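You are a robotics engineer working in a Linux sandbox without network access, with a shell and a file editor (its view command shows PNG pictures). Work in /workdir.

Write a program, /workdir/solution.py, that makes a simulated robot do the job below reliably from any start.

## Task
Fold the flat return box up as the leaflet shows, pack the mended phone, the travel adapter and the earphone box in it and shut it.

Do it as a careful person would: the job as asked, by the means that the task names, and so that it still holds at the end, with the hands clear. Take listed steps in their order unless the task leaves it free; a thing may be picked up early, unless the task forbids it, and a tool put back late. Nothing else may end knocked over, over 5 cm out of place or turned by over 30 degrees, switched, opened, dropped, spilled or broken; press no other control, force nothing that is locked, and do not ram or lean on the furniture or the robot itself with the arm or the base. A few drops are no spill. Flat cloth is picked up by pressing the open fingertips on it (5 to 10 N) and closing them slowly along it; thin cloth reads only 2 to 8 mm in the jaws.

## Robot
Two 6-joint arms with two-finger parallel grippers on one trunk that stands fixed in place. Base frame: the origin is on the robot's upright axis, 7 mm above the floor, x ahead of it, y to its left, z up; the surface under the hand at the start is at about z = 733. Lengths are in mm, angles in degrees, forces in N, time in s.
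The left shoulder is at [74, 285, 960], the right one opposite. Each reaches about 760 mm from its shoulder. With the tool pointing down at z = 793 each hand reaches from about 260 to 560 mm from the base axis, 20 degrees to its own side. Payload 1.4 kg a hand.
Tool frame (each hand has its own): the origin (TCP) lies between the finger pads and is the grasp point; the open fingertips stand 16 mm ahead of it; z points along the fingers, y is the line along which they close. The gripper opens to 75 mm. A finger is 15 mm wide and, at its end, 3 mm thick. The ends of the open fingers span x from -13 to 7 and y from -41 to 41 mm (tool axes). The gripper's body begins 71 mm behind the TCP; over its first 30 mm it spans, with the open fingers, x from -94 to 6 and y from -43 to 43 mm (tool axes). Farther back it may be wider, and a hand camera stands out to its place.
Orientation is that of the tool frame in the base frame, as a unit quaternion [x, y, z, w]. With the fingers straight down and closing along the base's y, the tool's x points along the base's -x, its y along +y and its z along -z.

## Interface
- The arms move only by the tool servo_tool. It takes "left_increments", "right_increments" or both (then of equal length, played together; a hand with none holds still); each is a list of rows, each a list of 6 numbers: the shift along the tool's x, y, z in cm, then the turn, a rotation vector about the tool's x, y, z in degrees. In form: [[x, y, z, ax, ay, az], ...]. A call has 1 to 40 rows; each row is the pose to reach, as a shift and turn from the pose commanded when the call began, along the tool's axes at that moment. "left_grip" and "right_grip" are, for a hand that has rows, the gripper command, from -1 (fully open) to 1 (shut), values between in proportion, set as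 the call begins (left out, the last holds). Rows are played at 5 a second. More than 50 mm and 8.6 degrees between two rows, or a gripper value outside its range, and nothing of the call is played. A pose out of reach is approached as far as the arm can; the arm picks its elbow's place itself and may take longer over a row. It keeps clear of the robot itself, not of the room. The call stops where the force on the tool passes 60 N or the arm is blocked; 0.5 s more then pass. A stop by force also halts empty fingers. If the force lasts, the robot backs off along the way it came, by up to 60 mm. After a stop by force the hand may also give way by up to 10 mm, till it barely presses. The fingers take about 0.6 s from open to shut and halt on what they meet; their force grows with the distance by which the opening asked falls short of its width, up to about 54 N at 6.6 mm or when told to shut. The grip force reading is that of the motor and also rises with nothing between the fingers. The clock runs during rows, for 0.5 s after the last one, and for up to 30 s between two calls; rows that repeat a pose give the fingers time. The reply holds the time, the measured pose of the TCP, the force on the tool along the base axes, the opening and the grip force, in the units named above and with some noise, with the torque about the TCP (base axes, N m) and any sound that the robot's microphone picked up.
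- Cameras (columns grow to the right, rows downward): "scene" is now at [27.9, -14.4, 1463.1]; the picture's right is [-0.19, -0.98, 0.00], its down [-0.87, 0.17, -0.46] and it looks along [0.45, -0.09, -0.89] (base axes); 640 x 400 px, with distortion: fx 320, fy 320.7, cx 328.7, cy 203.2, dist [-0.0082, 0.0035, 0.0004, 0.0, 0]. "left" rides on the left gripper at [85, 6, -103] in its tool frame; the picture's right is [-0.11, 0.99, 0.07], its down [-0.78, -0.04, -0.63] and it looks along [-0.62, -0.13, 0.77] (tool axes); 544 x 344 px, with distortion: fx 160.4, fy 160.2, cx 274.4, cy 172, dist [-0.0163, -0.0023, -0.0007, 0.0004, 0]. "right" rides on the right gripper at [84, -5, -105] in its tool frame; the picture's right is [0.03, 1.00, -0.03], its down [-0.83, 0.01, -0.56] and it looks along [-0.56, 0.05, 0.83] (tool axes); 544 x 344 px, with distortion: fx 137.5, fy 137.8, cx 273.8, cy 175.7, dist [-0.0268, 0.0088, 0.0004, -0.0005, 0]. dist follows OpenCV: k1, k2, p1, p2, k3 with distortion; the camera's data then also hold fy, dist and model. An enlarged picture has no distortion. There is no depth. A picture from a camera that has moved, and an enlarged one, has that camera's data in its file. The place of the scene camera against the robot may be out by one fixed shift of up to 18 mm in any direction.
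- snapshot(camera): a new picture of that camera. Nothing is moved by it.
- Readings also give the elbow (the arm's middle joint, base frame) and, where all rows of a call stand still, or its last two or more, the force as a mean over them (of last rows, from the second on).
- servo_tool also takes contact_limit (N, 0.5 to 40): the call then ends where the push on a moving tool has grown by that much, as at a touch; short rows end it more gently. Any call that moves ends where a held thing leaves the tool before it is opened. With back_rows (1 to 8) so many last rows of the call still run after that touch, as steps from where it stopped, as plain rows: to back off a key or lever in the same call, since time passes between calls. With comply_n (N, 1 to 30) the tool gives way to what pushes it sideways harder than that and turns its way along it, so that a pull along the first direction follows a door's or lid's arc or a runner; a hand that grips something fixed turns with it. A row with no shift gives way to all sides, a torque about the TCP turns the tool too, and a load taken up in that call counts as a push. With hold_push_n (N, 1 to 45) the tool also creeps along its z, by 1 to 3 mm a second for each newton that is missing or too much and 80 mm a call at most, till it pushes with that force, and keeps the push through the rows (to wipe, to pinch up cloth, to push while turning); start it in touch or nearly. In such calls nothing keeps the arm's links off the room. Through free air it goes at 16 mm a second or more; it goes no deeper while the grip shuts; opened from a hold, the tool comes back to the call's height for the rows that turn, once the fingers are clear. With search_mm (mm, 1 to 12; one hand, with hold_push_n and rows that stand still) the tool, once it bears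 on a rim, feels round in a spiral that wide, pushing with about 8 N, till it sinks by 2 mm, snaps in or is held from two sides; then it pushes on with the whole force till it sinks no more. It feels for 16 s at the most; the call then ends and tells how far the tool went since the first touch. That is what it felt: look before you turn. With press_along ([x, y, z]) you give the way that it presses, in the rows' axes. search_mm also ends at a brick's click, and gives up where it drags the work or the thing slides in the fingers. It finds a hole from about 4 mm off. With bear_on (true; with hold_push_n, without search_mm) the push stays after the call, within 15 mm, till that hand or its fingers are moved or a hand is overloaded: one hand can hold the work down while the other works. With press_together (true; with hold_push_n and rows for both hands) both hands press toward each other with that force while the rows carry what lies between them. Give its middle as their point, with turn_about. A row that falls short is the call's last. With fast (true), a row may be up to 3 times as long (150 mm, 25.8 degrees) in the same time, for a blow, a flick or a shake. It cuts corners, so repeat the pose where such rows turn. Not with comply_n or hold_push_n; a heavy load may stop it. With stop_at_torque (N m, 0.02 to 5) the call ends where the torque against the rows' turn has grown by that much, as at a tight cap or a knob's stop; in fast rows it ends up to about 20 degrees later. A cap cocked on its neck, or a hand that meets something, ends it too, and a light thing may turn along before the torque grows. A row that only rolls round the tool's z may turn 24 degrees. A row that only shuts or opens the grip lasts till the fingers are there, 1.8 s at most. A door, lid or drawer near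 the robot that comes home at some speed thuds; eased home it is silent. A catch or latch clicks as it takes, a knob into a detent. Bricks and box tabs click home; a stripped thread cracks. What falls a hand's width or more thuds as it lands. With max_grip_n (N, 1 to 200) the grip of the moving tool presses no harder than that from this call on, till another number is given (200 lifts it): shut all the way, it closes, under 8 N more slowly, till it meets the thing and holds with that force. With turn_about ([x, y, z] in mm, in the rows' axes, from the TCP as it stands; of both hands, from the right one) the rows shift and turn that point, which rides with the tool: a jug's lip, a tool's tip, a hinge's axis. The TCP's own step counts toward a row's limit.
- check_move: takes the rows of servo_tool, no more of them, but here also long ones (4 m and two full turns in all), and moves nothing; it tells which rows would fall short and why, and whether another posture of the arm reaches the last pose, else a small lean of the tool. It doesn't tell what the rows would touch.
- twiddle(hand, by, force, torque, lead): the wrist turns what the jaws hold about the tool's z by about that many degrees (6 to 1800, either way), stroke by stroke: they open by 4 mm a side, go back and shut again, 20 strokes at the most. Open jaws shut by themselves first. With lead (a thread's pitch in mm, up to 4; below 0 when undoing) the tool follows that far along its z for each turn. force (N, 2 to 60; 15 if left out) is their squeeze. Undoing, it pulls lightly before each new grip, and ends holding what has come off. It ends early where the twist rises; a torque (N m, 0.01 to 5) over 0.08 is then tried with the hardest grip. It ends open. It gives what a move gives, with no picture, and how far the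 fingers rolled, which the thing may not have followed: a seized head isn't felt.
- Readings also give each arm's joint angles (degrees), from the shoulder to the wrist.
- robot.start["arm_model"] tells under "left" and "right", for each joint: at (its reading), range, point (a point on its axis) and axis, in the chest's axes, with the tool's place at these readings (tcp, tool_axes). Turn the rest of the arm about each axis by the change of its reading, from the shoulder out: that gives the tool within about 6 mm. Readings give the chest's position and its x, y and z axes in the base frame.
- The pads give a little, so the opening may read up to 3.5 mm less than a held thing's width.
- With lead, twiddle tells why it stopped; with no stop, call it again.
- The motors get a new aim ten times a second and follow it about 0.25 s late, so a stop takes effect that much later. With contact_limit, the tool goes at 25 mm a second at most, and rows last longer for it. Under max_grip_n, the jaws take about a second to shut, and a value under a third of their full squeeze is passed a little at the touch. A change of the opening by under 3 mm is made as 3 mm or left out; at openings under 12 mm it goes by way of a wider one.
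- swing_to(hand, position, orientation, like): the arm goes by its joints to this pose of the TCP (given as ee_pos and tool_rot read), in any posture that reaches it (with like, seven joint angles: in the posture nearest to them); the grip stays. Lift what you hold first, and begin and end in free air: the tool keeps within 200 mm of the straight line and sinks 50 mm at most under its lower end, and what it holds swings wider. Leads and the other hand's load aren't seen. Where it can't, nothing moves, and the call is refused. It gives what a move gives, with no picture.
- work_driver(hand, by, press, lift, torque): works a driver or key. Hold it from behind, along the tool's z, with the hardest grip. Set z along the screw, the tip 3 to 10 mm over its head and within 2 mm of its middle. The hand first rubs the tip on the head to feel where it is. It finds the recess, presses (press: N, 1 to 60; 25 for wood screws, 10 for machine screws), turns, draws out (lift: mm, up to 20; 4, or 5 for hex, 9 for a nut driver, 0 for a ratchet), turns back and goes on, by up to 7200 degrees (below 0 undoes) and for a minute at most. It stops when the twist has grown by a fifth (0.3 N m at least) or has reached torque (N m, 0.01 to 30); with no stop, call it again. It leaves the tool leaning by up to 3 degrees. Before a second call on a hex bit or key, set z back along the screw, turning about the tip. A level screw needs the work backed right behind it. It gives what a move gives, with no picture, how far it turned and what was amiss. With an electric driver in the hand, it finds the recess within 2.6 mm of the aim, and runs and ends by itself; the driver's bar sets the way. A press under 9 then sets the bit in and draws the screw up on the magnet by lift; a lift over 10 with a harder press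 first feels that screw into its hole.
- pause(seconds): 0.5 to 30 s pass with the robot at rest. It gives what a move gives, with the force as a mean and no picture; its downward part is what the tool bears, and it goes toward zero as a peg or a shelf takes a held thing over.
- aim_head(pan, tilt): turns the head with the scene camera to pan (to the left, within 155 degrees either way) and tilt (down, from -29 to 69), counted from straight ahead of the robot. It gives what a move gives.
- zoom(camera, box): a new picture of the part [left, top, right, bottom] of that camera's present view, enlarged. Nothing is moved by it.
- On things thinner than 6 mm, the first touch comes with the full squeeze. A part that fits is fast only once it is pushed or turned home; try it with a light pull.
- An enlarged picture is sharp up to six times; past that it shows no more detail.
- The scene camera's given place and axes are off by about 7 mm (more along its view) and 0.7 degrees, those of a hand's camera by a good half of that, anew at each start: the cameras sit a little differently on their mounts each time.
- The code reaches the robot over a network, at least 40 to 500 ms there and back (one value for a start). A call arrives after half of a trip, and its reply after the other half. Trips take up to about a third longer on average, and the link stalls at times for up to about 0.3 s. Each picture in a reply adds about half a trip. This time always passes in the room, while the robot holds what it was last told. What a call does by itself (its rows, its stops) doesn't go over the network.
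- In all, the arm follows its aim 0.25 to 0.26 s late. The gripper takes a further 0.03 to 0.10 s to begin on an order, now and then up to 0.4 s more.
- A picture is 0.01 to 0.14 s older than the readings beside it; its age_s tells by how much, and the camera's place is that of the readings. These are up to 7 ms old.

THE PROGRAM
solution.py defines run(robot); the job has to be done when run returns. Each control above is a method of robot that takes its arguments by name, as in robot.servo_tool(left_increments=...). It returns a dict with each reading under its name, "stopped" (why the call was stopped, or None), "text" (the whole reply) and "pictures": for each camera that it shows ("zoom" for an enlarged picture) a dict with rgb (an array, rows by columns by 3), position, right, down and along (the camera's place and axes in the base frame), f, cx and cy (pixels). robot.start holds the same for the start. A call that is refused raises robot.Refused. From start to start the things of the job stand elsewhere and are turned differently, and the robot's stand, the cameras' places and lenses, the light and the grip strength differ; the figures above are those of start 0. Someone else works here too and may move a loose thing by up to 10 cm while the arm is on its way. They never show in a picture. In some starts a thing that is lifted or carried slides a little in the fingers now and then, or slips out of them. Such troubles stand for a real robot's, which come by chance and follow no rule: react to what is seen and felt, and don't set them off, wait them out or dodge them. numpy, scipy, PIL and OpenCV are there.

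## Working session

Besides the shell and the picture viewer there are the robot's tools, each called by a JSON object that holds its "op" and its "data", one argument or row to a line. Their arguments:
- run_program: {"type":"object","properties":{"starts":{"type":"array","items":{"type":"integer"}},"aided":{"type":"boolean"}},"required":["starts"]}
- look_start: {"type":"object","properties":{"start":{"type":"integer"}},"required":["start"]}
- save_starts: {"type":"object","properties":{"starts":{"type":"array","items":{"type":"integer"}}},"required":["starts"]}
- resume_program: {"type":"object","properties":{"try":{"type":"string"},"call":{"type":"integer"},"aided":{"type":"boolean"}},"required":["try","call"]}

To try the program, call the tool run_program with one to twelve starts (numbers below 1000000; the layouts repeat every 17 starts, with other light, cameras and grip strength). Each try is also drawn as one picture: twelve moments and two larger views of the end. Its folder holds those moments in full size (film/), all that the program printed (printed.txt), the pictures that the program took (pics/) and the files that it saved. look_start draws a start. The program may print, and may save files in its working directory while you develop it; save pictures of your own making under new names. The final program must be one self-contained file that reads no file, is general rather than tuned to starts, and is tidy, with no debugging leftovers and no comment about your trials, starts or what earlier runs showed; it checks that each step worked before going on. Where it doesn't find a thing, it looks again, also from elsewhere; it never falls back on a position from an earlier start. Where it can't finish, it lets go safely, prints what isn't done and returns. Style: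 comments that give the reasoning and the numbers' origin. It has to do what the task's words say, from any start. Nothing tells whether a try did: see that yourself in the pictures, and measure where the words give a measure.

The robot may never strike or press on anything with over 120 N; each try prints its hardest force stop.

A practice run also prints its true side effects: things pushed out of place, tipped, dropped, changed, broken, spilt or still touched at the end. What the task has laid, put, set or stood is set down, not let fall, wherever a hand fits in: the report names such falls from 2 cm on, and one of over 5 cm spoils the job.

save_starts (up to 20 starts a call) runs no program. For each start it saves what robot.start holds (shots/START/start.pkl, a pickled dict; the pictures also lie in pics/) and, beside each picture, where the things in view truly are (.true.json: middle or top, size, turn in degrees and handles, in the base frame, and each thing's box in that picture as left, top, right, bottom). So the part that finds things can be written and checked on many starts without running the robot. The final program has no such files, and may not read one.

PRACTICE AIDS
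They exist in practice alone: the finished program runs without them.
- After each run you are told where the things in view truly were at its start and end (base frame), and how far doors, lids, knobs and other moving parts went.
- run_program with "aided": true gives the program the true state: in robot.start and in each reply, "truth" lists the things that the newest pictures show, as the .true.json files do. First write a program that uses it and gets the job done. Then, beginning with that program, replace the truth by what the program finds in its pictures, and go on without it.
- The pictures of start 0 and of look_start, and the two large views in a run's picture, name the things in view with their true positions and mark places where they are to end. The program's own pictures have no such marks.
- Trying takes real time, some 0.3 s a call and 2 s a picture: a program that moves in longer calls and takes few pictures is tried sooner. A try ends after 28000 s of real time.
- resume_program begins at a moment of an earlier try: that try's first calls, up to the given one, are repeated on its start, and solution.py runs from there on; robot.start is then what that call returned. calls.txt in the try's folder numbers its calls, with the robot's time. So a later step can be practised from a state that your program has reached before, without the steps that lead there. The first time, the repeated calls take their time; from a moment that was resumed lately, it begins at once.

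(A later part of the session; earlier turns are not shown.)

View /workdir/pics/a.png

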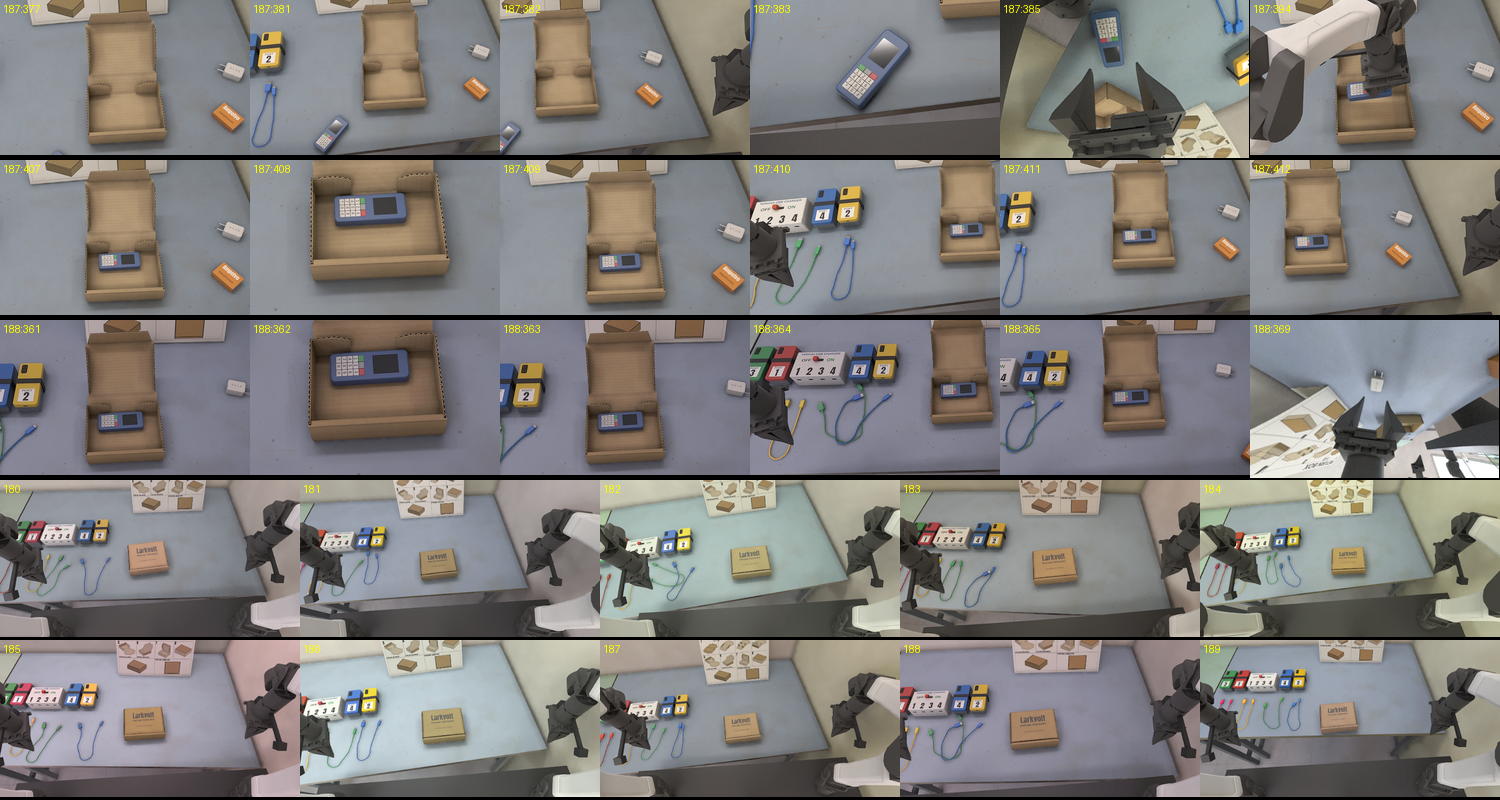

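```bash
cd /workdir && cat > solution.py <<'E'
def run(robot):
    print([l for l in robot.start["text"].splitlines() if any(k in l for k in ("stopped", "width", "heard", "ee_pos", "leant"))])
E
```

```text
(no output)
```

{"op": "resume_program", "data": {
  "try": "160_start187",
  "call": 358
}}

```text
start 187: the program ran to its end; ended at 965 s after 0 calls; force stops 0; side effects: none; picture: runs/161_start187/film.png
truly, at the start (base frame, mm): flat return box middle [382.0, 5.0, 735.0], turned -134.0 degrees; mended phone middle [324.0, 227.0, 742.0], turned 143.0 degrees; flat return box inside top [383.0, 3.0, 736.0], turned -134.0 degrees; travel adapter middle [528.0, -341.0, 745.0], turned 60.0 degrees; earphone box middle [386.0, -300.0, 743.0], turned -143.0 degrees; flat return box front wall middle [313.0, 72.0, 735.0], turned to -0.0 degrees (shut 90.0, open 0.0); flat return box wall top middle [293.0, 91.0, 735.0], turned to -0.0 degrees (shut 90.0, open 0.0); flat return box inner wall middle [273.0, 110.0, 735.0], turned to -0.0 degrees (shut 90.0, open 0.0); flat return box left front ear middle [393.0, 156.0, 735.0], turned to -0.0 degrees (shut 90.0, open 0.0); flat return box right front ear middle [232.0, -11.0, 735.0], turned to -0.0 degrees (shut 90.0, open 0.0); flat return box left side middle [463.0, 88.0, 735.0], turned to 0.0 degrees (shut 90.0, open 0.0); flat return box right side middle [302.0, -79.0, 735.0], turned to 0.0 degrees (shut 90.0, open 0.0); flat return box right back ear middle [371.0, -145.0, 735.0], turned to 0.0 degrees (shut 90.0, open 0.0); flat return box back wall middle [451.0, -62.0, 735.0], turned to -0.0 degrees (shut 90.0, open 0.0); flat return box right lid wing middle [446.0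, -203.0, 735.0], turned to 0.0 degrees (shut 90.0, open 0.0); flat return box left back ear middle [532.0, 22.0, 735.0], turned to 0.0 degrees (shut 90.0, open 0.0)
truly, at the end (base frame, mm): flat return box middle [403.0, 2.0, 735.0], turned -90.0 degrees; mended phone middle [269.0, 148.0, 742.0], turned 141.0 degrees; flat return box inside top [405.0, 2.0, 736.0], turned -90.0 degrees; travel adapter middle [528.0, -341.0, 745.0], turned 60.0 degrees; earphone box middle [386.0, -300.0, 743.0], turned -143.0 degrees; blue charging lead middle [325.0, 348.0, 736.0]; narrow blue plug middle [422.0, 335.0, 737.0], turned -84.0 degrees; flat return box left side middle [403.0, 93.0, 760.0], turned to 90.2 degrees (shut 90.0, open 0.0); flat return box left front ear middle [335.0, 64.0, 759.0], turned to 89.6 degrees (shut 90.0, open 0.0); wide blue plug middle [438.0, 354.0, 738.0], turned -93.0 degrees; flat return box left back ear middle [473.0, 65.0, 759.0], turned to 87.3 degrees (shut 90.0, open 0.0); flat return box front wall middle [331.0, 2.0, 760.0], turned to 89.4 degrees (shut 90.0, open 0.0); flat return box inner wall middle [338.0, 2.0, 760.0], turned to 91.9 degrees (shut 90.0, open 0.0); flat return box wall top middle [335.0, 2.0, 784.0], turned to 87.3 degrees (shut 90.0, open 0.0); narrow green plug middle [410.0, 443.0, 737.0], turned -97.0 degrees; green charging lead middle [322.0, 495.0, 736.0]
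truly, parts that move: flat return box front wall turns from 90 (shut) to 0 (open) degrees: -0 at the start, -0 to 90.6 on the way, 89.4 at the end; flat return box wall top turns from 90 (shut) to 0 (open) degrees: -0 at the start, -0 to 98.5 on the way, 87.3 at the end; flat return box inner wall turns from 90 (shut) to 0 (open) degrees: -0 at the start, -0 to 107.9 on the way, 91.9 at the end; flat return box left front ear turns from 90 (shut) to 0 (open) degrees: -0 at the start, -77.7 to 153.6 on the way, 89.6 at the end; flat return box right front ear turns from 90 (shut) to 0 (open) degrees: -0 at the start, -77.7 to 151.7 on the way, 89.6 at the end; flat return box left side turns from 90 (shut) to 0 (open) degrees: 0 at the start, 0 to 160.7 on the way, 90.2 at the end; flat return box right side turns from 90 (shut) to 0 (open) degrees: 0 at the start, 0 to 160.7 on the way, 91.1 at the end; flat return box right back ear turns from 90 (shut) to 0 (open) degrees: 0 at the start, -77.7 to 151.8 on the way, 88.9 at the end
['left_ee_pos: [317.8, 229.8, 754.6]', 'left_width: 0.0', 'right_ee_pos: [242.8, -371.1, 922.7]', 'right_width: 0.0']
```

{"op": "resume_program", "data": {
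  "try": "160_start188",
  "call": 375
}}

```text
start 188: the program ran to its end; ended at 1044 s after 0 calls; force stops 0; side effects: none; picture: runs/162_start188/film.png
truly, at the start (base frame, mm): flat return box middle [310.0, -123.0, 737.0], turned -98.0 degrees; mended phone middle [352.0, 131.0, 744.0], turned 75.0 degrees; flat return box inside top [312.0, -123.0, 738.0], turned -98.0 degrees; travel adapter middle [547.0, -345.0, 746.0], turned -109.0 degrees; earphone box middle [257.0, -358.0, 746.0], turned -44.0 degrees; flat return box left front ear middle [230.0, 6.0, 737.0], turned to -0.0 degrees (shut 90.0, open 0.0); flat return box left side middle [327.0, -8.0, 737.0], turned to 0.0 degrees (shut 90.0, open 0.0); flat return box front wall middle [215.0, -109.0, 737.0], turned to -0.0 degrees (shut 90.0, open 0.0); flat return box wall top middle [187.0, -105.0, 737.0], turned to -0.0 degrees (shut 90.0, open 0.0); flat return box inner wall middle [160.0, -102.0, 737.0], turned to -0.0 degrees (shut 90.0, open 0.0); flat return box left back ear middle [421.0, -22.0, 737.0], turned to 0.0 degrees (shut 90.0, open 0.0); flat return box back wall middle [405.0, -137.0, 737.0], turned to -0.0 degrees (shut 90.0, open 0.0); flat return box right side middle [293.0, -238.0, 737.0], turned to 0.0 degrees (shut 90.0, open 0.0); flat return box right front ear middle [197.0, -224.0, 737.0], turned to -0.0 degrees (shut 90.0, open 0.0); flat return box right back ear middle [388.0, -252.0, 737.0], turned to 0.0 degrees (shut 90.0, open 0.0); flat return box left lid wing middle [513.0, -46.0, 737.0], turned to 0.0 degrees (shut 90.0, open 0.0)
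truly, at the end (base frame, mm): flat return box middle [428.0, -21.0, 737.0], turned -91.0 degrees; mended phone middle [466.0, -14.0, 747.0], turned 90.0 degrees; flat return box inside top [429.0, -21.0, 738.0], turned -91.0 degrees; travel adapter middle [406.0, -342.0, 746.0], turned -84.0 degrees; earphone box middle [257.0, -358.0, 746.0], turned -44.0 degrees; green charging lead middle [382.0, 336.0, 737.0]; blue charging lead middle [385.0, 324.0, 739.0]; flat return box right side middle [426.0, -112.0, 761.0], turned to 91.1 degrees (shut 90.0, open 0.0); flat return box right front ear middle [358.0, -81.0, 761.0], turned to 89.6 degrees (shut 90.0, open 0.0); wide green plug middle [443.0, 429.0, 740.0], turned -64.0 degrees; flat return box right back ear middle [495.0, -86.0, 761.0], turned to 88.3 degrees (shut 90.0, open 0.0); wide blue plug middle [470.0, 318.0, 740.0], turned -157.0 degrees; flat return box right lid wing middle [574.0, -109.0, 829.0], turned to 96.1 degrees (shut 90.0, open 0.0); narrow blue plug middle [464.0, 222.0, 739.0], turned -136.0 degrees; narrow green plug middle [508.0, 314.0, 739.0], turned -58.0 degrees; flat return box wall top middle [359.0, -20.0, 785.0], turned to 92.7 degrees (shut 90.0, open 0.0)
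truly, parts that move: flat return box left front ear turns from 90 (shut) to 0 (open) degrees: -0 at the start, -77 to 148.7 on the way, 89.6 at the end; flat return box left side turns from 90 (shut) to 0 (open) degrees: 0 at the start, 0 to 160.5 on the way, 90 at the end; flat return box front wall turns from 90 (shut) to 0 (open) degrees: -0 at the start, -0 to 90.6 on the way, 89.4 at the end; flat return box wall top turns from 90 (shut) to 0 (open) degrees: -0 at the start, -0 to 98.6 on the way, 92.7 at the end; flat return box inner wall turns from 90 (shut) to 0 (open) degrees: -0 at the start, -0 to 109.9 on the way, 86.4 at the end; flat return box left back ear turns from 90 (shut) to 0 (open) degrees: 0 at the start, -76.9 to 146.8 on the way, 86.3 at the end; flat return box back wall turns from 90 (shut) to 0 (open) degrees: -0 at the start, -1 to 90.1 on the way, 41.8 at the end; flat return box right side turns from 90 (shut) to 0 (open) degrees: 0 at the start, 0 to 160.3 on the way, 91.1 at the end
['left_ee_pos: [261.3, 374.2, 920.1]', 'left_width: 0.0', 'right_ee_pos: [395.1, -332.7, 816.1]', 'right_width: 20.2', 'stopped in row 8 (right hand): the held thing left the tool; the commanded pose is now the measured one']
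```

```bash
cd /workdir && cp final_run160.py solution.py && cmp solution.py runs/160_start180/solution.py && python3 -m py_compile solution.py && echo "restored: identical to the program of the last ten tries" && wc -l solution.py
```

```text
restored: identical to the program of the last ten tries
2024 solution.py
```

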